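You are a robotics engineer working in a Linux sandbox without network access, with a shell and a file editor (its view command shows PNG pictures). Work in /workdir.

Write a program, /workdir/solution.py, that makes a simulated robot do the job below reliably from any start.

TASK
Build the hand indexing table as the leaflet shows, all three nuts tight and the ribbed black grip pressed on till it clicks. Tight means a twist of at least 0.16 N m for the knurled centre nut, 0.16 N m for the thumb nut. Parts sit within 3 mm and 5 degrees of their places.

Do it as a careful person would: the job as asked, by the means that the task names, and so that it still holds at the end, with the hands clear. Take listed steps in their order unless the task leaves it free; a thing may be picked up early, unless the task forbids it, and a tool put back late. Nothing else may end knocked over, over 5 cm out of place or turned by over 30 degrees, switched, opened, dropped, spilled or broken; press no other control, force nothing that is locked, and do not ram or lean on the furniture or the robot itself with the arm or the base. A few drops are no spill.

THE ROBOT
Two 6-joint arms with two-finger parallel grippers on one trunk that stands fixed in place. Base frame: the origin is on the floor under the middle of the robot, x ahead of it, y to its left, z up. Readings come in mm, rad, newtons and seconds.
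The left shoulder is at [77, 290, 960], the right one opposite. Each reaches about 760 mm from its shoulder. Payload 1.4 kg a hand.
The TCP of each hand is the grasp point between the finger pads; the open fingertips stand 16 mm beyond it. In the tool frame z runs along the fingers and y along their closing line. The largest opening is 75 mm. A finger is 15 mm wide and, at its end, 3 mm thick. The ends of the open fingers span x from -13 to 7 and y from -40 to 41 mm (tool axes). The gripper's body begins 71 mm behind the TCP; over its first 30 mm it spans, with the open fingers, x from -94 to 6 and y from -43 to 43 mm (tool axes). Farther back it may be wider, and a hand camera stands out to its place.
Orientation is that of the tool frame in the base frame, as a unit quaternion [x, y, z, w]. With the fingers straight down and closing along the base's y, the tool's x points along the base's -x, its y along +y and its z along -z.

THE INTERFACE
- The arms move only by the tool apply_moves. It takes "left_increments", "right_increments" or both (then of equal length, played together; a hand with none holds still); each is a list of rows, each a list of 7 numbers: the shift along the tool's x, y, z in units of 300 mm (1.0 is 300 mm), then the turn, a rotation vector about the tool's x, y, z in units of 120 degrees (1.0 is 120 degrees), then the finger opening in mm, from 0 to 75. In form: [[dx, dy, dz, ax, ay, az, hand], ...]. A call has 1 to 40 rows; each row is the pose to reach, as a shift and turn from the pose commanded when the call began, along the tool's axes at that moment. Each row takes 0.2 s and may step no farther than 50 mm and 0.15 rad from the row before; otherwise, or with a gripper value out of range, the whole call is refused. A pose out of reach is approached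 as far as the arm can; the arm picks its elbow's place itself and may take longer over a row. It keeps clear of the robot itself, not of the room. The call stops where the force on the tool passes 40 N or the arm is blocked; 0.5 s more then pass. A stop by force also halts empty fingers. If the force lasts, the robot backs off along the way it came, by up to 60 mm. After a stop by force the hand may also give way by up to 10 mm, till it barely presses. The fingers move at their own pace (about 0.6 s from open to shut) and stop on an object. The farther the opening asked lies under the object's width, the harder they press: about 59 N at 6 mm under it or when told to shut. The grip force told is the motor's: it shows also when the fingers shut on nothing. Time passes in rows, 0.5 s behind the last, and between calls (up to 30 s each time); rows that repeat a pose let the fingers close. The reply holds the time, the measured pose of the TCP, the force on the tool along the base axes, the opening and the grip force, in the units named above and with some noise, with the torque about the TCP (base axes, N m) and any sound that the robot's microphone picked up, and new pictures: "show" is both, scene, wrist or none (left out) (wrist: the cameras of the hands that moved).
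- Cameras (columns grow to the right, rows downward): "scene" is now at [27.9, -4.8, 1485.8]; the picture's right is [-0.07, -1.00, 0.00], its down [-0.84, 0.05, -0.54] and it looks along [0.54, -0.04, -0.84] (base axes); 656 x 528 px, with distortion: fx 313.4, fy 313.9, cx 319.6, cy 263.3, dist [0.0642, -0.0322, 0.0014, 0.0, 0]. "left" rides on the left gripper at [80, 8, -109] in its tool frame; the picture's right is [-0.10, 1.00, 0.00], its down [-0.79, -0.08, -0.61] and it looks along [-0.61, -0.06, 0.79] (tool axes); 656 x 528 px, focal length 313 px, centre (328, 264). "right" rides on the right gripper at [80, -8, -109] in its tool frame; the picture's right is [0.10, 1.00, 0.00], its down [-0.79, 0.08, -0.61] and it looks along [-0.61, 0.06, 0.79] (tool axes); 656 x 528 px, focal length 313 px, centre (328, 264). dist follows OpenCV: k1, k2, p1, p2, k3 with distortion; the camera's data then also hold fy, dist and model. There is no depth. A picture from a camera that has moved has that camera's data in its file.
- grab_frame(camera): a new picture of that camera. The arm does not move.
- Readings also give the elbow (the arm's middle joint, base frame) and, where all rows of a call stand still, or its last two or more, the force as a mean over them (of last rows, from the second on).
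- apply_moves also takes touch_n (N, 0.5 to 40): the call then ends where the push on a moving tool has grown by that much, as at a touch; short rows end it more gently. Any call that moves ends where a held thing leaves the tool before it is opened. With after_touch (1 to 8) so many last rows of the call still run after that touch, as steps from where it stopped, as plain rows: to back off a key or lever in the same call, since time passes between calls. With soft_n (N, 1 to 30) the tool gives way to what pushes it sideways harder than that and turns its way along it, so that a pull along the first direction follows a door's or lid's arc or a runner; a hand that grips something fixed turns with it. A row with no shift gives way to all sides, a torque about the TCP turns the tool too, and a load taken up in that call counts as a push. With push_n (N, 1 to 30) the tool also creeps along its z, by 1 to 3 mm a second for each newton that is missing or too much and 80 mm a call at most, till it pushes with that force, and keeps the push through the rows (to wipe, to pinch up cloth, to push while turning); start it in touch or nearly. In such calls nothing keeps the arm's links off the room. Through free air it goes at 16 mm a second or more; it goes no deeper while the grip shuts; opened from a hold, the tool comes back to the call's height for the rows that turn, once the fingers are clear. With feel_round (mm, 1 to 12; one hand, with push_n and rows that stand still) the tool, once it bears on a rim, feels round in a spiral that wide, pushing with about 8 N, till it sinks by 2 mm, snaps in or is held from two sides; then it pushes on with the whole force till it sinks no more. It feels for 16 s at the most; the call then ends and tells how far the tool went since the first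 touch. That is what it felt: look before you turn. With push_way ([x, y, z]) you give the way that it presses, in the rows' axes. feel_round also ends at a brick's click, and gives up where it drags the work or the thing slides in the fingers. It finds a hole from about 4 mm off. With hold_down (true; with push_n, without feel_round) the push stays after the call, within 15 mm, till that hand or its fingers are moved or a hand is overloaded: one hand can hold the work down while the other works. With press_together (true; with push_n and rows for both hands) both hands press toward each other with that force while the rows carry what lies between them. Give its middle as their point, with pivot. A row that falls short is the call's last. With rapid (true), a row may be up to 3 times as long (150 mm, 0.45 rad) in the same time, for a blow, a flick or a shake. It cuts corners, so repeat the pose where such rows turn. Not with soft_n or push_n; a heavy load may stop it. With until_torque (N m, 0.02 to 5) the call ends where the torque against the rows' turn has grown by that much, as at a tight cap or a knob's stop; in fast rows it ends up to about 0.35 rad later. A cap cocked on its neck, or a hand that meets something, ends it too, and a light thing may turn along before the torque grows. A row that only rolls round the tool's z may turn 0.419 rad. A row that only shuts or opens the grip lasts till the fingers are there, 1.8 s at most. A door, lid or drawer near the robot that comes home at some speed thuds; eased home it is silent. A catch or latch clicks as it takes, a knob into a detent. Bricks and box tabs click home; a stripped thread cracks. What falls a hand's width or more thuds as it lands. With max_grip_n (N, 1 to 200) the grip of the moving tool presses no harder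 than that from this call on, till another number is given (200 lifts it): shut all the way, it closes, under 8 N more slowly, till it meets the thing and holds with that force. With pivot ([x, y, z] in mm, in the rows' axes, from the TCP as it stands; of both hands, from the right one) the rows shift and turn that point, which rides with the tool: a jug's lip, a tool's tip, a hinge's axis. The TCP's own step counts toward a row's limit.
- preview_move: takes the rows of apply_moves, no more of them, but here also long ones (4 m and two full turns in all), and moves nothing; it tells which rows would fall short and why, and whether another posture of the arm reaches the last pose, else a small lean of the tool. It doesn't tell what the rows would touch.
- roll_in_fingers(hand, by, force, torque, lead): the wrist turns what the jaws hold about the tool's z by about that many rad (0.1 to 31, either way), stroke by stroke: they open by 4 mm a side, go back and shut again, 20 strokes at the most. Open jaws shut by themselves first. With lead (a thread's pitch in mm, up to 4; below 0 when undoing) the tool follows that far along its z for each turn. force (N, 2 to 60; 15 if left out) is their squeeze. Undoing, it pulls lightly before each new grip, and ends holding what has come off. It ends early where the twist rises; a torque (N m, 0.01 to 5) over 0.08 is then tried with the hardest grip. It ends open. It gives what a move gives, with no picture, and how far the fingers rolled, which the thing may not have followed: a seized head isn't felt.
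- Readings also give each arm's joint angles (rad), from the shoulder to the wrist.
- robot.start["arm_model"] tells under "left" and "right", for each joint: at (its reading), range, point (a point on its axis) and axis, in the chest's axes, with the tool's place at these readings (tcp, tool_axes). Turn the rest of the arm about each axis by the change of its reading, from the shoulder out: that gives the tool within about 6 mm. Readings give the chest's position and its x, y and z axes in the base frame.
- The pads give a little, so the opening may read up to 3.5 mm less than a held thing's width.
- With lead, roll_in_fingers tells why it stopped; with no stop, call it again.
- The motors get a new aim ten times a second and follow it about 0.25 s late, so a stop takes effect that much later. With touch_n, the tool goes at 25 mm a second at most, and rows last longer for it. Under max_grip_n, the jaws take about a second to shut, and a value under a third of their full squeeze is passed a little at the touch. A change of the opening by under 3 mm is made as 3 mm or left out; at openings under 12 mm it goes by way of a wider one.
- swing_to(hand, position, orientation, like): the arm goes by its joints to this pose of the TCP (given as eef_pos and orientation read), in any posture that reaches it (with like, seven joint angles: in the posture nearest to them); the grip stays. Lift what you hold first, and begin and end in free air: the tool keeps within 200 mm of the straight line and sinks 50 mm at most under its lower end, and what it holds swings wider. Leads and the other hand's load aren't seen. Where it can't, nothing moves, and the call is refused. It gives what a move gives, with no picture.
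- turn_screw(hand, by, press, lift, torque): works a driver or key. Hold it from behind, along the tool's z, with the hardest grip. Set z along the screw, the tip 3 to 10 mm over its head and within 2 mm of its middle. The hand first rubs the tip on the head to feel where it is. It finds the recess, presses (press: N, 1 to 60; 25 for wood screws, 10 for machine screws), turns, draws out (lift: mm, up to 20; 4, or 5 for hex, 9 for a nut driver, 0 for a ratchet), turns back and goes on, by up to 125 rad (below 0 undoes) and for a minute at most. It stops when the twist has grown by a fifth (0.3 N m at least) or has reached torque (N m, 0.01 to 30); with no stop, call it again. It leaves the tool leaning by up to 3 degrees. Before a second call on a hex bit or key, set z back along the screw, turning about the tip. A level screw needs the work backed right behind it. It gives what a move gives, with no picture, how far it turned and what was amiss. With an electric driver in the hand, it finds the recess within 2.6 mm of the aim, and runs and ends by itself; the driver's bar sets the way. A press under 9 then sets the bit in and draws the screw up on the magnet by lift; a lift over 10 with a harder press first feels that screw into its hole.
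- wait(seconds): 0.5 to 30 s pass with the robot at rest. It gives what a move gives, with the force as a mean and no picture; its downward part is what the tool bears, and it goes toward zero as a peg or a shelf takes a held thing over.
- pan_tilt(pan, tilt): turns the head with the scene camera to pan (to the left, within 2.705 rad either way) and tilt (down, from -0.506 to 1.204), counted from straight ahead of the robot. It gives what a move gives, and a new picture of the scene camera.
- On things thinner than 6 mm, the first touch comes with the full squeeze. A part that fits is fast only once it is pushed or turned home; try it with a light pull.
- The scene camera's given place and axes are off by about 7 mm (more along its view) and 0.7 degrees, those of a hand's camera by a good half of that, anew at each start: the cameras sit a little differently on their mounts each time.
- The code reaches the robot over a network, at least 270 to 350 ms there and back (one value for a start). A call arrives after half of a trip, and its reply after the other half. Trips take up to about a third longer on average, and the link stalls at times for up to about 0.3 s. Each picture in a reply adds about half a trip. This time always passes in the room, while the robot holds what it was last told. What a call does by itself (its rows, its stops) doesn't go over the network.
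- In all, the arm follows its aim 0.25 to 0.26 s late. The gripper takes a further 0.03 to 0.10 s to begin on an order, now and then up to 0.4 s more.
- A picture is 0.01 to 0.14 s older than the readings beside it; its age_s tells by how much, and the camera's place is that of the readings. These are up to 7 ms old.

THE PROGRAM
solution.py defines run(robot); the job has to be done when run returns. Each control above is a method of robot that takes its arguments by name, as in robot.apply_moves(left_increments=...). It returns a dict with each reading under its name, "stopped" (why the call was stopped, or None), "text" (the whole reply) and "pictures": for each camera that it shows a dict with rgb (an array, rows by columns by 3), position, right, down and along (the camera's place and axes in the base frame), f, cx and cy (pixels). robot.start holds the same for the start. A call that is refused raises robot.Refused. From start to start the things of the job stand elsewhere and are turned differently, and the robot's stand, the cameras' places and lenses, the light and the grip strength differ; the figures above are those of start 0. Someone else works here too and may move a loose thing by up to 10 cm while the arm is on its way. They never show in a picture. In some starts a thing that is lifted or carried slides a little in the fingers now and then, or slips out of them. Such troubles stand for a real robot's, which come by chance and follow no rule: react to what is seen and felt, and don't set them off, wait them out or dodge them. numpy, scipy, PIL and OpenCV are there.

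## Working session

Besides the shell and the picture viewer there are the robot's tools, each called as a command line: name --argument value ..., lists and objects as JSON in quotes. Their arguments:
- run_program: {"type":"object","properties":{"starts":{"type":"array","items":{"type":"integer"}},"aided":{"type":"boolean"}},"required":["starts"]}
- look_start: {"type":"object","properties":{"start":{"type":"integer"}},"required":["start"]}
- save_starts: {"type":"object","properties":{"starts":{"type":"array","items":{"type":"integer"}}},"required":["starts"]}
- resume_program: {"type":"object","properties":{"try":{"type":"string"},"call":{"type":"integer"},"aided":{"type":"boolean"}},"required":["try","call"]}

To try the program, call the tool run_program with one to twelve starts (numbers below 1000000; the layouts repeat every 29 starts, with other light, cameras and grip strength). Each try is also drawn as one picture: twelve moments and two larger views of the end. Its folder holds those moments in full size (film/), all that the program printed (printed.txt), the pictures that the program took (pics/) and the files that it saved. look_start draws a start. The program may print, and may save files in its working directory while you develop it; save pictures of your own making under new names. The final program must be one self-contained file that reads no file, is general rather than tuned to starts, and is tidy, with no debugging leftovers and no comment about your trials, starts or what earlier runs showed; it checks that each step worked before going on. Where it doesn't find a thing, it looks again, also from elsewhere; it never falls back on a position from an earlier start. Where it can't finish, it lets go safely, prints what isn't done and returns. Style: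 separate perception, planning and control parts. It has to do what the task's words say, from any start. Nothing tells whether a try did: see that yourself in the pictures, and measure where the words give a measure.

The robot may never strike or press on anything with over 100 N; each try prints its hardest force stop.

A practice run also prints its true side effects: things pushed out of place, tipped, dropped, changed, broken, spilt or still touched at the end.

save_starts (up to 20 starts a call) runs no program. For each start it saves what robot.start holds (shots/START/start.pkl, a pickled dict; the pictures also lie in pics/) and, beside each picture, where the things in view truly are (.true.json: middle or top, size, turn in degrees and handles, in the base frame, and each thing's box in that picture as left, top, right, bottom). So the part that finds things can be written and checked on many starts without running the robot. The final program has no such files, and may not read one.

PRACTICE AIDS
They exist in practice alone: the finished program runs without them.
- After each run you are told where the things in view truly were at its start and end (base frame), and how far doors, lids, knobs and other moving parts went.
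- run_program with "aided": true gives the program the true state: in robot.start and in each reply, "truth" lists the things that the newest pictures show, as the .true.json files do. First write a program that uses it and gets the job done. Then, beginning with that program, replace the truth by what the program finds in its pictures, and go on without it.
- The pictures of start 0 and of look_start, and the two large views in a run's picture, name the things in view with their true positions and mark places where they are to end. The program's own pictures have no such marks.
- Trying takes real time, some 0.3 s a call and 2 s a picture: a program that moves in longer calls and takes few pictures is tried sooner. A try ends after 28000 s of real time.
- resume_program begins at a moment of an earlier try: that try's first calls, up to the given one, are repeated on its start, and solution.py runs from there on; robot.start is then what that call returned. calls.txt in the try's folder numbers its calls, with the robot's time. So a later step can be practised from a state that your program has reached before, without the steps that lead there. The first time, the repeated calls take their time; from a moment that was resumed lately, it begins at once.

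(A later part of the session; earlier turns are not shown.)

```bash
cd /workdir; cat src/h_control.py
```

```text
# ======================================================================================
# Control I: moving one arm. Its joints are soft and stick, so rows lead the way they go.
# ======================================================================================

ROW_UNITS = np.r_[np.full(3, 300.0), np.full(3, 120 * DEG)]
STIFFNESS = np.array([75.0, 80, 80, 10, 10, 10])  # N m for each rad that a joint is off its aim
FRICTION = np.array([0.13, 0.42, 0.38, 0.24, 0.22, 0.25]) * DEG  # how far each joint trails its aim
DITHER = np.array([0.3, 1.0, 1.0, 0.6, 0.5, 0.7]) * DEG


class Trouble(Exception):
    """A step didn't go as planned; the message says what was seen or felt."""


class Stopped(Trouble):
    """The robot ended a move before its last row."""


class NoWay(Trouble):
    """A hand hasn't set out, since no free way was found for it."""


class Miss(Trouble):
    """A part that is still in the hand didn't go home."""


@dataclass
class Load:
    part: Part
    width: float
    T: np.ndarray  # the part's pose in the tool's frame
    gripped: np.ndarray  # the same, when it last slid
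    first: np.ndarray  # the same, when the fingers closed
    lay: np.ndarray  # its orientation in the room at that time

    @property
    def body(self):
        return self.part.kind.shape, self.T


class Arm:
    def __init__(self, robot, side):
        start = robot.start
        self.robot, self.side, self.load = robot, side, None
        self.over = None  # the tool pose that the hand hovers for
        self.exit = None  # while the hand is close among things: a Stance whose pose is in free air
        self.chain = Chain(start["arm_model"][side], pose(start["chest position"], np.transpose(start["chest axes"])))
        self.read(start)
        self.model = Calibration(self.chain, inv(self.chain.forward(self.q)) @ View(start["pictures"][side]).T)
        self.aim, self.opening = self.q, min(75.0, self.width)

    def read(self, reply):
        self.reply = reply
        turn = Rotation.from_quat(reply[f"{self.side}_orientation"]).as_matrix()
        self.q = self.chain.inverse(pose(reply[f"{self.side}_eef_pos"], turn), reached=True)
        self.width = reply[f"{self.side}_gripper_width"]

    @property
    def T(self):
        return self.model.tool(self.q)

    def bodies(self):
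        return [(finger_shape(round(self.width)), self.T), (WRIST, self.T)]

    @property
    def twist(self):
        """The torque about the vertical with which the hand turns something clockwise."""
        return self.reply[f"{self.side}_wrist_torque"][2]

    @property
    def point(self):
        """Where forces act, in the tool's frame: at the middle of the load."""
        return carry(self.load.T, self.load.part.kind.shape.middle) if self.load else 0 * Z

    def give(self, q, push=0 * Z):
        """How far beyond q the joints must aim to bear the load and to push with a force."""
        weight = self.load.part.kind.weight if self.load else 0
        return self.chain.torques(q, self.point, push + weight * Z) / STIFFNESS

    def play(self, path, opening=None, push=0 * Z, **options):
        """Runs rows of joints; opening and push are one value or one for each row."""
        if not np.isfinite(path).all():
            raise Trouble(f"the {self.side} arm doesn't reach that far")
        aims, openings = [self.aim], [self.opening]
        for q, width in zip(np.clip(path + self.give(path, push), *self.chain.limits.T),
                            np.broadcast_to(self.opening if opening is None else opening, len(path))):
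            count = 1 + int(max(np.divide(apart(*self.chain.forward(np.array([aims[-1], q]))), (45, 0.145))))
            aims += list(np.linspace(aims[-1], q, count + 1)[1:])
            openings += [width] * count
        for first in range(1, len(aims), 40):
            chunk = slice(first, first + 40)
            start = inv(self.chain.forward(self.aim))
            rows = [[*(to_twist(start @ T) / ROW_UNITS).tolist(), float(width)]
                    for T, width in zip(self.chain.forward(np.array(aims[chunk])), openings[chunk])]
            try:
                self.read(self.robot.apply_moves(**{f"{self.side}_increments": rows}, **options))
            except self.robot.Refused as refusal:
                raise Trouble(f"a move of the {self.side} arm was refused: {refusal}") from refusal
            self.aim, self.opening = aims[chunk][-1], openings[chunk][-1]
            short = [key for key in self.reply if key.startswith(f"{self.side} hand")]
            if self.reply["stopped"] or short:
                self.trust_readings()
                raise Stopped(f"the {self.side} arm stopped: {self.reply['stopped'] or short[0]}")

    def lead(self, path):
        """The rows that make the joints follow a path in spite of their friction."""
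        path = np.vstack([self.q, path])
        stuck, rows = np.zeros(6), []
        for before, q in zip(path, path[1:]):
            stuck = np.clip(stuck + 3 * (q - before), -FRICTION, FRICTION)
            rows.append(q + stuck)
        return np.array(rows)

    def glide(self, waypoints, opening=None, step=32):
        """Goes through joint waypoints, easing in and out."""
        points = np.vstack([self.q] + list(waypoints))
        lengths = np.r_[0, np.cumsum((np.abs(np.diff(points, axis=0)) * JOINT_LEVERS).max(1) + 1e-6)]
        fine = np.array([np.interp(np.linspace(0, lengths[-1], 60), lengths, joint) for joint in points.T]).T
        tools = self.chain.forward(fine)
        steps = [max(d / step, a / 0.1) for d, a in (apart(A, B) for A, B in zip(tools, tools[1:]))]
        effort = np.r_[0, np.cumsum(steps) + 1e-9 * np.arange(1, 60)]
        count = int(effort[-1]) + 3
        speed = np.minimum(1, np.minimum(np.arange(count) + 0.5, count - 0.5 - np.arange(count)) / 2)
        marks = np.cumsum(speed) / speed.sum() * effort[-1]
        self.play(self.lead(np.array([np.interp(marks, effort, joint) for joint in fine.T]).T), opening)

    def straight(self, T, step):
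        """Joints along the straight line from here to a tool pose."""
        here = self.T
        turn, count = rotvec(here[:3, :3].T @ T[:3, :3]), int(np.ceil(max(np.divide(apart(here, T), (step, 0.05)))))
        shares = np.linspace(0, 1, max(count, 1) + 1)[1:]
        return self.model.joints(np.array([pose((1 - s) * here[:3, 3] + s * T[:3, 3], here[:3, :3] @ rot(turn * s))
                                           for s in shares]))

    def line(self, T, step=10, opening=None, **options):
        self.play(self.lead(self.straight(T, step)), opening, **options)

    def settle(self, T, opening=None):
        """Goes to a near pose and shakes the friction out; what is left is the command's own error."""
        q = self.model.joints(T)
        swings = np.repeat([1, -0.8, 0.62, -0.46, 0.32, -0.2, 0], 2)[:-1]
        self.play(np.vstack([self.straight(T, 12), q + swings[:, None] * DITHER]), opening)
        if apart(self.T, T)[0] > 12:
            raise Stopped(f"the {self.side} hand is held off its way")
        self.trust_readings()

    def trust_readings(self):
        """Takes the place where the free arm has come to rest for the one that it was told."""
        self.aim = self.q + self.give(self.q)

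    def wiggle(self, T, way, level):
        """Presses the load along a way while it circles and rocks about a pose, the more the higher the level."""
        count = np.arange(26)
        swell = np.minimum(1, np.minimum(count + 1, 25 - count) / 5)[:, None]
        u = unit(np.cross(way, X))
        circle, rock = (swell * (np.outer(np.cos(a), u) + np.outer(np.sin(a), np.cross(way, u)))
                        for a in (count * 2 * np.pi / 7, count * 2 * np.pi / -11))
        rock = 0.5 * rock + np.outer(np.sin(count * 2 * np.pi / 9), way) * swell
        centre = carry(T, self.point)
        tools = [pose(centre + 1.3 * level * c, rot(r * (0.6 + 0.5 * level) * DEG)) @ pose(-centre) @ T
                 for c, r in zip(circle, rock)]
        self.play(self.lead(self.model.joints(np.array(tools))), push=(1.5 + 0.8 * level) * way)

    def slide(self, T, push):
        """Draws the load to a pose while it pushes with a force."""
        path = np.linspace(self.q, self.model.joints(T), 4)[[0, 1, 2, 3, 3]]
        self.play(self.lead(path), push=push)

    def fingers(self, opening, **options):
        """Moves the fingers while the arm stays where it is and pushes on nothing."""
        self.play(np.array([self.q] * 4), opening, **options)

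    def view(self):
        view = View(self.robot.grab_frame(camera=self.side)["pictures"][self.side])
        self.q = self.chain.inverse(view.T @ inv(self.model.nominal_mount), reached=True)
        return view
```

```bash
cd /workdir; cat src/g_planning.py
```

```text
# ======================================================================================
# Planning: grasps that work at both ends, places to set things down, and free paths
# ======================================================================================

# A stance is a tool pose, the free way out of it, the fingers' opening there and the room they have.
Stance = namedtuple("Stance", "T back opening room", defaults=[0])
Transfer = namedtuple("Transfer", "cost part arm pick grasp place goal final", defaults=[False])  # final: to a seat
Drag = namedtuple("Drag", "cost part arm pick by leaving")
SLACK = 0.035
JOINT_LEVERS = np.array([550, 550, 420, 260, 200, 110])  # mm that the hand may move for a rad of each joint
LIFTS = (0, 35, 70, 120, 180)
AMPLE = 6  # mm of room round the fingers
HANDY = np.array([380, 0])  # the place on the bench that both arms reach best
LEEWAY = 38  # mm that a thing which is no part of the table may be shifted
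TIP_TURNS = np.array([leaning(lean) @ rot(X * side * DEG) @ rot(Z * roll * DEG)
                      for lean in range(-20, 66, 5) for side in (-25, 0, 25) for roll in range(-105, 106, 15)])


def top_of(shape, T, point):
    """The highest place of a body that the fingertips meet when they come down over a point."""
    above, back = np.r_[point[:2], BENCH + 200], inv(T)
    rays = np.array([0 * X, X, -X, Y, -Y]) * 6.5 - 190 * Z
    depth = shape.cast(carry(back, above), rays @ back[:3, :3].T)[0].min()
    return above - 190 * min(depth, 1.05) * Z


def screwed(poses, degrees):
    """For every 15 of so many degrees, the poses after that much of a clockwise turn."""
    angles = np.arange(15, degrees + 1, 15) * DEG
    return poses @ spin(Z, -angles)[:, None] if degrees else np.zeros((0, *poses.shape))


class Planner:
    """Plans for one arm among given bodies."""

    def __init__(self, arm, bodies):
        self.arm, self.model = arm, arm.model
        self.bodies = list(bodies) + [(PLATFORM, self.model.frame(self.model.x))]

    def clearance(self, T, opening, load=None, also=(), enough=15.0, skim=False):
        """The least gap round the hand; load is a body in the tool's frame that rides along. To skim is to mind the
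        bench only where it would be touched."""
        pieces = [(finger_shape(round(opening)), T, 0), (WRIST, T, 6)] + ([(load[0], T @ load[1], 0)] if load else [])
        least = enough
        for shape, place, margin in pieces:
            height = carry(place, shape.corners)[:, 2].min() - BENCH - margin
            least = least if skim and height > 1.5 else min(least, height)
            for other, where in self.bodies + list(also):
                if least > 0:
                    least = min(least, gap(shape, place, other, where, least + margin) - margin)
        return least

    def strain(self, T):
        """A cost for tool poses that grows near the joints' limits, infinite beyond them."""
        q = self.model.joints(T)
        slack = self.model.chain.slack(q)
        cost = 0.04 / np.maximum(slack, 0.01) + 0.05 * q[..., 5] ** 2 + 0.3 * (q[..., 4] - np.pi / 2) ** 2
        return np.where(slack > SLACK, cost, np.inf)

    def ranked(self, *stages):
        """The indices and costs of the moves whose tool poses are in reach at all stages."""
        cost = np.max([self.strain(tools) for tools in stages], axis=0)
        return [(k, cost[k]) for k in np.argsort(cost) if np.isfinite(cost[k])]

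    def detour(self, tools):
        """A cost for the tool poses other than that which the hand already hovers for."""
        if self.arm.over is None:
            return np.ones(len(tools))
        offsets = inv(self.arm.over) @ tools
        near = (np.linalg.norm(offsets[:, :3, 3], axis=1) < 15) & (np.trace(offsets, axis1=1, axis2=2) > 3.92)
        return 1.0 - near

    def stance(self, T, openings, margin, body=None):
        """The roomiest way for the hand in and out at a pose round a body; None where it hasn't the margin. With
        each opening goes the room that is enough for it."""
        also, best = [body] if body else [], Stance(T, None, None, margin)
        for opening, enough in openings:
            there = self.clearance(T, opening, enough=enough, skim=True) if enough > best.room else margin
            if there <= best.room or self.clearance(T, opening, also=also, enough=1) < min(margin, 0.5):
                continue
            for back in (-T[:3, 2], unit(Z - T[:3, 2]), Z):
                room = there if there > best.room and np.isfinite(self.strain(shifted(T, 70 * back))) else margin
                for distance in (8, 18, 32, 50, 70):
                    if room > best.room:
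                        room = self.clearance(shifted(T, distance * back), opening, None, also, room + 1, True)
                        room = min(room, there)
                best = Stance(T, back, opening, room) if room > best.room else best
        return best if best.opening is not None else None

    def pick_stance(self, kind, place, grasp, T):
        openings = [(min(75, grasp.width + extra), enough) for extra, enough in ((20, AMPLE), (14, 5.5), (10, 4.5))]
        stance = self.stance(T, openings, 2.0, (kind.shape, place))
        if stance and all(self.clearance(shifted(T, Z * d), grasp.width, enough=3) > 2 for d in (12, 25)):
            return stance
        return None

    def can_take(self, part, room=0):
        """Whether there is any grasp for a part as it lies that leaves the fingers some room."""
        grasps, same = part.holds()
        for grasp in sorted(grasps, key=lambda grasp: grasp.cost):
            tools = part.T @ same @ grasp.T
            for k, _ in self.ranked(tools, shifted(tools, 25 * Z)):
                stance = self.pick_stance(part.kind, part.T, grasp, tools[k])
                if stance and stance.room > room:
                    return True
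        return False

    def place_stance(self, kind, goal, grasp, travel, turned=()):
        """The stance for leaving a part at goal, coming along -travel; turned are tool poses that follow."""
        T = goal @ grasp.T
        stance = self.stance(T, [(grasp.width + 8, 1.6), (grasp.width + 5.5, 1.3)], 1.0, (kind.shape, goal))
        if (stance and all(self.clearance(shifted(T, travel * s), grasp.width, enough=2) > 1 for s in (0.3, 0.65, 1))
                and all(self.clearance(P, grasp.width + 8, enough=3) > 2 for P in turned)):
            return stance
        return None

    def transfer(self, part, place, goals, travel, turn=0.0, best=None):
        """The cheapest way to take a part at place to one of the goals, entering along -travel and then turning it
        clockwise; best is the plan to beat."""
        kind, (grasps, same), turned, options = part.kind, part.holds(), screwed(goals, turn), []
        for g, grasp in enumerate(grasps):
            own, tools = grasp.cost + part.mishaps[self.arm.side] + part.mishaps[grasp], place @ same @ grasp.T
            detours = self.detour(tools)
            for k, pick_cost in self.ranked(tools, shifted(tools, 25 * Z)) if not best or own < best.cost else ():
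                hold = same[k] @ grasp.T
                for n, cost in self.ranked(goals @ hold, shifted(goals @ hold, travel), *turned[2::3] @ hold):
                    options.append((own + pick_cost + detours[k] + cost, g, k, n))
        picks, places = {}, {}
        for cost, g, k, n in sorted(options):
            if best and cost >= best.cost:
                break
            grasp, hold = grasps[g], same[k] @ grasps[g].T
            key = (g, (goals[n] @ hold + 0.01).round(1).tobytes())
            if picks.get((g, k), True) and key not in places:
                places[key] = self.place_stance(kind, goals[n] @ same[k], grasp, travel, turned[:, n] @ hold)
            if places.get(key) and (g, k) not in picks:
                picks[g, k] = self.pick_stance(kind, place, grasp, place @ hold)
            if places.get(key) and picks[g, k]:
                cost += 0.7 * (AMPLE - picks[g, k].room)
                if not best or cost < best.cost:
                    best = Transfer(cost, part, self.arm, picks[g, k], grasp, places[key], goals[n])
        return best

    def tip(self, part, place, spot, best=None):
        """The cheapest way to take an overturned part at place and to set it down on a spot, tipped by a right angle."""
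        for grasp, tipped in part.rest.tippings:
            tools, goals = place @ part.rest.same @ grasp.T, pose(spot * [1, 1, 0]) @ turns(Z, 10) @ tipped
            detours, own = self.detour(tools), part.mishaps[self.arm.side] + part.mishaps[grasp]
            picks = sorted((cost + detours[k], k) for k, cost in self.ranked(tools, shifted(tools, 25 * Z)))
            picks = ((cost, self.pick_stance(part.kind, place, grasp, tools[k])) for cost, k in picks)
            ends = ((cost, self.place_stance(part.kind, goals[n], grasp, 30 * Z), goals[n])
                    for n, cost in self.ranked(goals @ grasp.T, shifted(goals @ grasp.T, 30 * Z)))
            pick = next((pick for pick in picks if pick[1] and pick[1].room > 3), None)
            end = pick and next((end for end in ends if end[1]), None)
            if end and (not best or own + pick[0] + end[0] < best.cost):
                best = Transfer(own + pick[0] + end[0], part, self.arm, pick[1], grasp, *end[1:])
        return best

    def drag(self, part, point, moves, best=None):
        """The cheapest way to draw a part by one of some (cost, shift) moves, with the shut fingertips on a point."""
        turns = rot(Z * self.azimuth(point)) @ TIP_TURNS
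        tips = np.c_[-np.tanh(6 * turns[:, 2, :2]) * [6.25, 2.8], np.full(len(turns), 15.5)]
        tools = np.array([pose(point - R @ tip, R) for R, tip in zip(turns, tips)])
        own = 2 * (np.arccos(np.clip(-turns[:, 2, 2], -1, 1)) / 0.7) ** 2 + self.detour(tools)
        options = [(move_cost + own[k] + cost, k, m) for m, (move_cost, by) in enumerate(moves)
                   for k, cost in self.ranked(tools, shifted(tools, by), shifted(tools, 20 * Z))]
        stances = {}
        for cost, k, m in sorted(options):
            if best and cost >= best.cost:
                break
            if k not in stances:
                clear = self.clearance(shifted(tools[k], 2 * Z), 0, also=[(part.shape, part.T)], enough=1) > 0
                stances[k] = clear and self.stance(tools[k], [(0, 8)], 3.0)
            stance, by = stances[k], moves[m][1]
            if stance and all(self.clearance(shifted(stance.T, share * by), 0, enough=9, skim=True) > stance.room - 1
                              for share in (1, 0.5, 0.25, 0.75)):
                leaving, cost = self.stance(shifted(stance.T, by + 8 * Z), [(0, 4)], 3.0), cost + 0.6 * (8 - stance.room)
                if leaving and (not best or cost < best.cost):
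                    best = Drag(cost, part, self.arm, stance, by, leaving)
        return best

    def free(self, postures, opening, load, margin):
        """Whether the hand keeps margin(tool pose) on the joints' straight ways through some postures."""
        for q_from, q_to in zip(postures, postures[1:]):
            count = 2 + int(np.abs(q_to - q_from) @ JOINT_LEVERS / 14)
            for T in self.model.tool(np.linspace(q_from, q_to, count)[1:]):
                least = margin(T)
                if self.clearance(T, opening, load, enough=max(least, 0) + 1) <= least:
                    return False
        return True

    def raised(self, q, height):
        """The joints with the hand lifted by about height, and drawn in where reach demands it."""
        T = self.model.tool(q)
        inward = unit((self.model.chain.points[0] - T[:3, 3]) * [1, 1, 0])
        for share in (0, 0.3, 0.6, 1):
            higher = self.model.joints(shifted(T, height * (Z + share * inward)))
            if self.model.chain.slack(higher) > 0:
                return higher
        return q - np.array([0, height / 450, 0, 0, 0, 0])

    def route(self, q_from, q_to, opening, load=None):
        """Joint waypoints of the lowest free way between two postures, or None. Away from its ends it keeps the more
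        room the farther the load sticks out, since that may swing."""
        def margin(T):
            return min(wanted, *(room + growth * np.linalg.norm((T - end)[:2, 3]) for end, room in zip(ends, rooms)))

        wanted = max(12, 0.25 * np.linalg.norm(carry(load[1], load[0].corners), axis=1).max()) if load else 12
        ends = self.model.tool(np.array([q_from, q_to]))
        rooms = [self.clearance(T, opening, load, enough=wanted + 2) - 2 for T in ends]
        for growth in (0.2, 0):
            for first, second in sorted(((a, b) for a in LIFTS for b in LIFTS), key=sum):
                postures = [self.raised(q, lift) for q, lift in ((q_from, first), (q_to, second)) if lift]
                if self.free([q_from, *postures, q_to], opening, load, margin):
                    return [*postures, q_to]
            wanted = 8
        return None

    def lead_in(self, T, opening, load):
        """A tool pose a little off T from which a load has a free straight way to it."""
        def room(by):
            return min(self.clearance(shifted(T, share * by), opening, load, enough=3) for share in (0.33, 0.66, 1))

        for length in (25, 16, 8):
            ways = length * np.array([Z, unit(Z - T[:3, 2]), -T[:3, 2]])
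            best = max((by for by in ways if np.isfinite(self.strain(shifted(T, by)))), key=room, default=None)
            if best is not None and room(best) > 0.5:
                return shifted(T, best)
        return shifted(T, 3 * Z)

    def azimuth(self, point):
        outward = point - self.model.chain.points[0]
        return np.arctan2(outward[1], outward[0])

    def outlook(self, target, distance, yaw, lean):
        """The tool pose whose camera looks at a point; yaw and lean count from the arm's own plane."""
        R = rot(Z * self.azimuth(target)) @ leaning(lean) @ rot(-Z * yaw * DEG)
        return pose(target - R @ (self.model.mount()[:3, 3] + distance * unit(np.array([-0.3, 0, 0.95]))), R)

    def stroke(self, T, centre, opening):
        """The tool poses of a long free clockwise turn about the vertical through centre, and where T is in it."""
        tools = spin(Z, np.arange(24, -25, -1) * 7.5 * DEG, centre) @ T
        strain = np.r_[np.maximum(self.strain(tools), self.strain(shifted(tools, 10 * Z))), np.inf]
        ends = [24, 24]
        while ends[1] - ends[0] < 26 and np.isfinite(strain[24]):
            side = int(strain[ends[1] + 1] < strain[ends[0] - 1])
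            k = ends[side] + 2 * side - 1
            if not np.isfinite(strain[k]):
                break
            if self.clearance(tools[k], opening) < 1:
                strain[k] = np.inf
            else:
                ends[side] = k
        return tools[ends[0]:ends[1] + 1], 24 - ends[0]


class Strategist:
    """Chooses which of some arms does a thing and how, by a detour where there is no direct way."""

    def __init__(self, world, arms):
        self.world, self.arms = world, arms

    def planners(self, part=None):
        return [Planner(arm, self.world.bodies(part)) for arm in self.arms]

    def transfer(self, part, place, goals, travel, turn=0.0, best=None):
        for planner in self.planners(part):
            best = planner.transfer(part, place, goals, travel, turn, best)
        return best

    def seats(self, part):
        """The poses in which a part may be fitted, the way back from them, and the degrees that it is then turned."""
        kind = part.kind
        goals = np.vstack([seat @ kind.alike for seat in self.world.open_seats(part)])
        return goals, -kind.way * (kind.entry + 5), 90 * bool(kind.squeeze)

    def to_seat(self, part, place, best=None):
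        return self.transfer(part, place, *self.seats(part), best)

    def amend(self, plan):
        """The plan with a goal and a stance that suit how the part now sits in the fingers, or None."""
        planner, load = Planner(plan.arm, self.world.bodies(plan.part)), plan.arm.load
        (goals, travel, turn), grasp = self.seats(plan.part), Grasp(inv(load.T), plan.grasp.width, 0)
        tools, turned = goals @ grasp.T, screwed(goals, turn) @ grasp.T
        for n, _ in planner.ranked(tools, shifted(tools, travel), *turned[2::3]):
            stance = planner.place_stance(plan.part.kind, goals[n], grasp, travel, turned[:, n])
            if stance:
                return plan._replace(place=stance, goal=goals[n])
        return None

    def spots(self, part):
        """Free places on the bench for a part, the handiest first."""
        places = self.world.base[:3, 3] + np.mgrid[-230:61:20, -300:301:20, 0:1].reshape(3, -1).T
        room = np.min([shape.distance(carry(inv(T), places + 8 * Z))
                       for shape, T in self.world.bodies(part) + self.world.needed(STEPS)], axis=0)
        room = np.minimum(room, places[:, 0] - self.world.base[0, 3] + APRON)
        room -= np.linalg.norm(part.kind.shape.corners - part.kind.shape.middle, axis=1).max()
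        cost = np.linalg.norm(places[:, :2] - HANDY, axis=1) / 120 - np.minimum(room, 50) / 15
        cost[(room < 15) | (places[:, 0] < 290)] = np.inf
        while np.isfinite(cost.min()):
            place = places[cost.argmin()]
            yield place
            cost[np.linalg.norm(places - place, axis=1) < 70] = np.inf

    def to_upright(self, part, place):
        """A way to tip an overturned part at a place towards its usual rest."""
        best = None
        for spot in islice(self.spots(part), 3):
            for planner in self.planners(part) if best is None else ():
                best = planner.tip(part, place, spot, best)
        return best

    def set_aside(self, part):
        """A way to bring a part to a place from which it can be set upright, or be fitted when its turn comes."""
        if not any(planner.can_take(part) for planner in self.planners(part)):
            return None
        onward = self.to_upright if part.overturned else Strategist(self.world.foreseen(part.kind), self.arms).to_seat
        for spot in islice(self.spots(part), 4):
            stops = [flat(*spot[:2], 0, yaw) @ part.rest.T for yaw in np.arange(0, part.rest.yaws[1] + 0.1, 0.52)]
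            suits = np.array([bool(onward(part, stop)) for stop in stops])
            surely = suits & np.roll(suits, 1) & np.roll(suits, -1)
            for chosen in (surely, suits & ~surely):
                goals = [stop @ part.holds()[1] for stop in compress(stops, chosen)]
                plan = goals and self.transfer(part, part.T, np.vstack(goals), 30 * Z)
                if plan:
                    return plan
        return None

    def slides(self, part):
        """The (cost, shift) of the straight ways along which a part can slide without tipping or meeting a thing."""
        def gaps(T, bodies):
            return np.array([gap(part.shape, T, *body, 45) for body in bodies])

        def awkwardness(T):
            tight = gaps(T, needed).min()
            return (np.linalg.norm(T[:2, 3] - HANDY) / 120 + 3 * np.exp(-gaps(T, bodies) / 15).sum()
                    + 3 * np.exp(-tight / 15) + 6 * (tight < AMPLE))

        bodies, needed, moves = self.world.bodies(part), self.world.needed(STEPS), []
        turn = rot(Z * heading(part.T @ inv(part.rest.T)))
        size = np.ptp(carry(part.rest.T, part.shape.corners), axis=0)
        height = top_of(part.shape, level(part.T, part.rest.T), part.middle)[2] - BENCH
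        longest = 110 if part.kind.seats and not part.in_holder else LEEWAY - part.dragged
        least, now = np.minimum(gaps(part.T, bodies) - 0.5, 5), awkwardness(part.T)
        for way in turns(Z, 15)[:, :3, 0]:
            if np.all(0.5 * height * np.abs(way[:2]) <= size[:2] / 2 - 2.9):
                for length in (length for length in (6, 13, 24, 36, 48, 62, 76, 92, 108) if length <= longest):
                    T = shifted(part.T, length * turn @ way)
                    if (gaps(T, bodies) < least).any():
                        break
                    moves.append((awkwardness(T) - now + length / 200, length * turn @ way))
        return [move for move in moves if move[0] < 0 and np.linalg.norm(move[1]) > 12]

    def drag(self, part):
        """A way to draw a part to a handier place, by its middle or, if it is long, by its leading end."""
        moves, best, size = self.slides(part), None, part.shape.size
        end = 0.27 * size.max() * part.T[:3, size.argmax()]
        for offset in (0 * end, end, -end) if size.max() > 2 * np.median(size) else (0 * end,):
            leading = [(cost + offset.any(), by) for cost, by in moves if by @ offset >= 0]
            for planner in self.planners(part):
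                best = planner.drag(part, top_of(part.shape, part.T, part.middle + offset), leading, best)
        return best

    def relocate(self, part):
        plan = self.set_aside(part) if part.kind.seats else None
        return plan if plan and plan.pick.room > 3.5 else self.drag(part) or plan

    def detours(self, parts):
        """Plans, or None, that set one of some parts upright, bring it elsewhere, or clear the bench round it."""
        for part in parts:
            if not part.overturned or part.rest.tippings:
                yield (part.overturned and self.to_upright(part, part.T)) or self.relocate(part)
        gaps = {other: min(gap(part.shape, part.T, other.shape, other.T, 45) for part in parts)
                for other in self.world.parts if other.loose and other not in parts}
        yield from (self.relocate(other) for other in sorted(gaps, key=gaps.get) if gaps[other] < 45)

    def fetch(self, parts):
        """The best way to bring one of some like parts to a seat, or else to a place from which that can be done."""
        best = None
        for part in parts:
            best = best if part.overturned else self.to_seat(part, part.T, best)
        if best is None:
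            return next(filter(None, self.detours(parts)), None)
        awkward = not best.part.in_holder and (best.pick.room < 3 or best.part.mishaps.total() >= 2)
        return (awkward and self.drag(best.part)) or best._replace(final=True)

    def in_the_way(self, kind):
        """The loose things that lie where the parts of a kind have to pass."""
        return [part for part in self.world.parts if part.loose and part.kind is not kind
                and any(gap(part.shape, part.T, *body) < 4 for body in self.world.needed([kind]))]

    def hemmed_in(self, part):
        """Whether the steps before a part's own will make it hard to take."""
        earlier = self.world.needed(STEPS[:STEPS.index(part.kind)])
        if part.in_holder or not any(gap(part.shape, part.T, *body, 150) < 150 for body in earlier):
            return False
        later = Strategist(self.world.foreseen(part.kind), self.arms)
        return not any(planner.can_take(part, 4.4) for planner in later.planners(part))

    def laying(self, arm):
        """A stance in which an arm can lay its load on the bench."""
        part, hold = arm.load.part, inv(arm.load.first)
        planner = Planner(arm, self.world.bodies(part))
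        for spot in self.spots(part):
            tools = pose(spot * [1, 1, 0]) @ turns(Z, 15) @ set_down(part.kind.shape, arm.load.lay) @ hold
            for n, _ in planner.ranked(tools, shifted(tools, 30 * Z)):
                stance = planner.stance(tools[n], [(min(75, arm.load.width + 12), 4)], 1.0)
                if stance:
                    return stance
        return None

    def screwing(self, part):
        """The arm, the grasp's width and the tool poses of the best stroke for a part on its stud."""
        best, centre = (-np.inf, None), part.seat[:3, 3]
        for planner in self.planners(part):
            for grasp in part.kind.grasps:
                T = flat(*(centre + 2 * Z), planner.azimuth(centre)) @ grasp.T
                if (27 - 3 * grasp.cost > best[0] and np.isfinite(planner.strain(shifted(T, 50 * Z)))
                        and planner.clearance(T, grasp.width + 10) > 1):
                    tools, _ = planner.stroke(T, centre, grasp.width + 10)
                    merit = len(tools) - 3 * grasp.cost - 2 * part.mishaps[planner.arm.side]
                    if len(tools) > 5 and merit > best[0]:
                        best = merit, (planner.arm, grasp.width, tools)
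        return best[1]

    def viewpoints(self, target, yaw, distance):
        """Arms and free tool poses from which their cameras look at a point, the best first."""
        views = [(planner.strain(T) + (lean / 30) ** 2, planner, T) for planner in self.planners()
                 for lean in range(-10, 60, 10) for T in [planner.outlook(target, distance, yaw, lean)]]
        return ((planner.arm, T) for cost, planner, T in sorted(views, key=lambda view: view[0])
                if np.isfinite(cost) and planner.clearance(T, 75) > 12)
```

```bash
cd /workdir; cat src/b_models.py; diff <(sed -n '/def screwing/,/^    def /p' src_bak_1245/g_planning.py) <(sed -n '/def screwing/,/^    def /p' src/g_planning.py); diff <(sed -n '/def screwing/,/^    def /p' src_bak_0940/g_planning.py) <(sed -n '/def screwing/,/^    def /p' src/g_planning.py)
```

```text
# ======================================================================================
# Models: each part's axes are those it has in the finished table. The table's own frame
# has its origin on the bench under the spindle, x away from the robot and z up.
# ======================================================================================

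BENCH = 740.0
WORM_X, WORM_Z, PEDESTAL_Y, PIN_SPACING = -43.6, 36.6, 44.0, 17.0


def lathe(profile, colour, at=(0, 0), axis=2, sharp=25 * DEG):
    """A convex turned body from (radius, place along the axis) pairs."""
    count = len(ring(profile[0][0]))
    return Solid(np.vstack([np.insert(ring(r, count) + at, axis, h, axis=1) for r, h in profile]), colour, sharp)


def base_shape():
    def outline(inset, z):
        return [(x + (10 - inset) * np.cos(a), y + (10 - inset) * np.sin(a), z)
                for k, (x, y) in enumerate([(46, 50), (-70, 50), (-70, -50), (46, -50)])
                for a in (90 * k + np.arange(0, 91, 15)) * DEG]

    solids = [Solid(outline(0, 0) + outline(0, 12.5) + outline(1.5, 14), "grey"),
              rod(7.9, (14, 84.5), "light"), rod(3.9, (84.5, 93), "light")]
    for s in (1, -1):
        across = (s * PEDESTAL_Y - 6.9, s * PEDESTAL_Y + 6.9)
        solids += [lathe([(4.75, 14), (4.75, 14.5), (2.8, 16.3)], "dark", at, sharp=55 * DEG)
                   for at in ((43, s * 47), (-69, s * 18))]
        solids += [box((WORM_X + t * 10.4, WORM_X + t * 23.9), across, (14, 36.6), "grey") for t in (1, -1)]
        solids += [box((WORM_X - 10.4, WORM_X + 10.4), across, (14, 23.3), "grey"),
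                   rod(2.85, (36.6, 45.8), "light", (WORM_X + PIN_SPACING, s * PEDESTAL_Y)),
                   rod(2.9, (36.6, 58.1), "light", (WORM_X - PIN_SPACING, s * PEDESTAL_Y))]
    return Shape(solids)


def bearing_shape():
    return Shape([rod(23.8, (12.2, 17), "steel"), rod(23.8, (0, 4.8), "steel")],
                 [hole(8.1, 17 * Z, Z), hole(8.1, 0 * Z, -Z)], [rod(21.3, (4.8, 12.2), "dark")])


def wheel_shape():
    return Shape([rod(33.6, (0, 11.8), "brass"), rod(17.8, (11.8, 30), "brass")], [hole(8.1, 30 * Z, Z), hole(8.1, 0 * Z, -Z)])


def plate_shape():
    marks = [hole(8.3, 26 * Z, Z), hole(8.3, 0 * Z, -Z)]
    for k in range(4):
        slot = carry(flat(0, 0, 12, k * np.pi / 2), [(45, 3.75, 0), (24, 3.75, 0), (24, -3.75, 0), (45, -3.75, 0)])
        marks += [line(a, b, Z) for a, b in zip(slot, slot[1:])]
    return Shape([rod(47.55, (0, 12), "steel"), rod(17.8, (12, 26), "steel")], marks)


def nut_shape(radius, collar, bore, colour):
    return Shape([rod(radius, (3.4, 14), colour), rod(collar, (0, 3.4), colour)],
                 [hole(bore, 14 * Z, Z), hole(bore, 0 * Z, -Z)])


def arch(radius, centre, side, up):
    """The half of a hole's rim that lies up (1) or down (-1) from its centre, on a face towards side * y."""
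    rim = hole(radius, np.array(centre), side * Y)
    rim[:, 9:12] = -up * Z
    return rim[(rim[:, 2] - centre[2]) * up > 0]


def shell_shape():
    solids, marks = [], []
    for s in (1, -1):
        solids += [box((s * 6, s * 10.2), (-7.5, 7.5), (3.2, 16), "brass")]
        solids += [box((s * 6, s * 13.05), (t * 7.5, t * 11.25), (0, 16), "brass") for t in (1, -1)]
        marks += [arch(6, (0, s * 11.25, 16), s, -1), line((-6, s * 11.25, 0), (6, s * 11.25, 0), s * Y)]
    return Shape(solids, marks, [box((-6, 6), (-11.25, 11.25), (3.2, 10), "brass")])


def clamp_shape():
    legs = [box((s * 6, s * 23.95), (-6.9, 6.9), (0, 6), "red") for s in (1, -1)]
    holes = [hole(3.15, np.array([s * PIN_SPACING, 0, z]), n) for s in (1, -1) for z, n in ((15.4, Z), (0, -Z))]
    shape = Shape([box((-23.95, 23.95), (-6.9, 6.9), (6, 15.4), "red")] + legs, holes)
    notch = (np.abs(shape.edges[:, 0]) < 6.1) & (np.abs(shape.edges[:, 2] - 3.1) < 3)
    shape.edges = np.vstack([shape.edges[~notch]] + [arch(6, (0, s * 6.9, 0), s, 1) for s in (1, -1)])
    return shape


def worm_shape():
    """The thread's outline is too jagged to serve as an edge."""
    spans = ((5.95, (-61, 55.8)), (4.9, (-74.6, -61)), (8.9, (-31.4, -26.9)), (8.9, (26.9, 31.4)))
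    return Shape([rod(r, span, "steel", axis=1) for r, span in spans], plain=[rod(10.7, (-17.8, 17.8), "steel", axis=1)])


def cradle_solids():
    posts = [box((s * 6.5, s * 15.9), (t * 39.9, t * 47.9), (-16.3, 2.4), "light") for s in (1, -1) for t in (1, -1)]
    return [box((-20, 20), (-56, 56), (-16.7, -16.3), "light")] + posts


def grip_shape():
    return Shape([lathe([(20, 11), (20, -8.6), (18.4, -10.2)], "dark", axis=1)],
                 [hole(4.4, 11 * Y, Y), hole(12.5, -10.2 * Y, -Y)], [rod(12.3, (-10.25, -9), "steel", axis=1)])


def stand_solids():
    rails = [box((s * 13.6, s * 18.7), (-17.8, 17.8), (-20.6, -16.1), "light") for s in (1, -1)]
    return [box((-26, 26), (-20, 20), (-21, -20.6), "light")] + rails


def gear_shape():
    return Shape([rod(26, (0, 18), "orange")], [hole(5.5, 18 * Z, Z)])


def leaflet_shape():
    """A leaning card; its top edge hardly shows against the wall."""
    side = [(0, 0), (193, 0), (134, 265)]
    shape = Shape([Solid([(x, y, z) for x, z in side for y in (-210, 210)], "light", spacing=6)])
    shape.edges = shape.edges[shape.edges[:, 2] < 200]
    return shape


@lru_cache(maxsize=None)
def finger_shape(opening):
    """The two fingers at a whole number of millimetres apart, in the tool's frame."""
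    # z, x at the camera's side, x at the back, y inside, y outside
    sections = [(15.5, 6, -6.5, 0, 2.8), (-5, 6, -24, 0.3, 6.5), (-11, 6, -30, 0.5, 7.6), (-50, 7, -78, 2.5, 24),
                (-64, 7, -94, 3, 25.5)]
    return Shape([], plain=[
        Solid([(x, s * (y + opening / 2), c[0]) for c in pair for x in c[1:3] for y in c[3:]], "dark", spacing=3)
        for s in (1, -1) for pair in zip(sections, sections[1:])])


def wrist_shape():
    """The gripper's body, the wrist behind it, and the camera on its stalk."""
    boxes = [((-94, 9), (-46, 46), (-101, -61)), ((-84, -4), (-42, 42), (-215, -101)),
             ((-4, 80), (-14, 14), (-140, -108)), ((66, 106), (-28, 28), (-142, -100))]
    return Shape([], plain=[Solid([(x, y, z) for x in xs for y in ys for z in zs], "dark", spacing=4)
                            for xs, ys, zs in boxes])


@lru_cache(maxsize=None)
def hand_marks(opening):
    """The edges of the hand that its own camera sees."""
    lines = [([(5.44, -0.69, 15), (6.33, 2.36, 15), (5.84, 7.48, -11.3), (6.3, 23.6, -51.2)], X),
             ([(5.44, -0.69, 15), (8.86, 2.55, -50)], X),
             ([(-5.89, -0.08, 15), (-23.57, 0.31, -5), (-39.59, 1.63, -22)], -Y)]
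    marks = [hole(1.08, np.array([2.13, y, -80.0]), -Z) for y in (-19.94, 0, 19.94)] * 3
    for flip in ([1, 1, 1], [1, -1, 1]):
        for points, normal in lines:
            points = (points + Y * opening / 2) * flip
            marks += [line(a, b, normal * flip) for a, b in zip(points, points[1:])]
    return Shape([], marks, [box((-84, -4), (-42, 42), (-215, -150), "dark")])


BASE, LEAFLET, WRIST = base_shape(), leaflet_shape(), wrist_shape()
PALM = Shape([], plain=WRIST.solids[:2])
LEAFLET_FOOT = Shape([Solid([(x, y, z) for x, z in ((0, 0), (25, 0), (25, 50)) for y in (-210, 210)], "light")])
PLATFORM = Shape([], plain=[Solid([(x, y, z) for x in (-100, 173) for y in (-420, 420) for z in (700, 915)], "dark",
                                  spacing=8)])
2c2
<         """The arm, grasp and tool poses of the best stroke for a nut on its stud."""
---
>         """The arm, the grasp's width and the tool poses of the best stroke for a part on its stud."""
6c6
<                 T = flat(*(centre + Z), planner.azimuth(centre)) @ grasp.T
---
>                 T = flat(*(centre + 2 * Z), planner.azimuth(centre)) @ grasp.T
12c12
<                         best = merit, (planner.arm, grasp, tools)
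---
>                         best = merit, (planner.arm, grasp.width, tools)
15c15
<     def viewpoint(self, target, yaw, distance):
---
>     def viewpoints(self, target, yaw, distance):
2c2
<         """The arm, grasp and tool poses of the best stroke for a nut on its stud."""
---
>         """The arm, the grasp's width and the tool poses of the best stroke for a part on its stud."""
6c6
<                 T = flat(*(centre + Z), planner.azimuth(centre)) @ grasp.T
---
>                 T = flat(*(centre + 2 * Z), planner.azimuth(centre)) @ grasp.T
12c12
<                         best = merit, (planner.arm, grasp, tools)
---
>                         best = merit, (planner.arm, grasp.width, tools)
15c15
<     def viewpoint(self, target, yaw=0, distance=210):
---
>     def viewpoints(self, target, yaw, distance):
```

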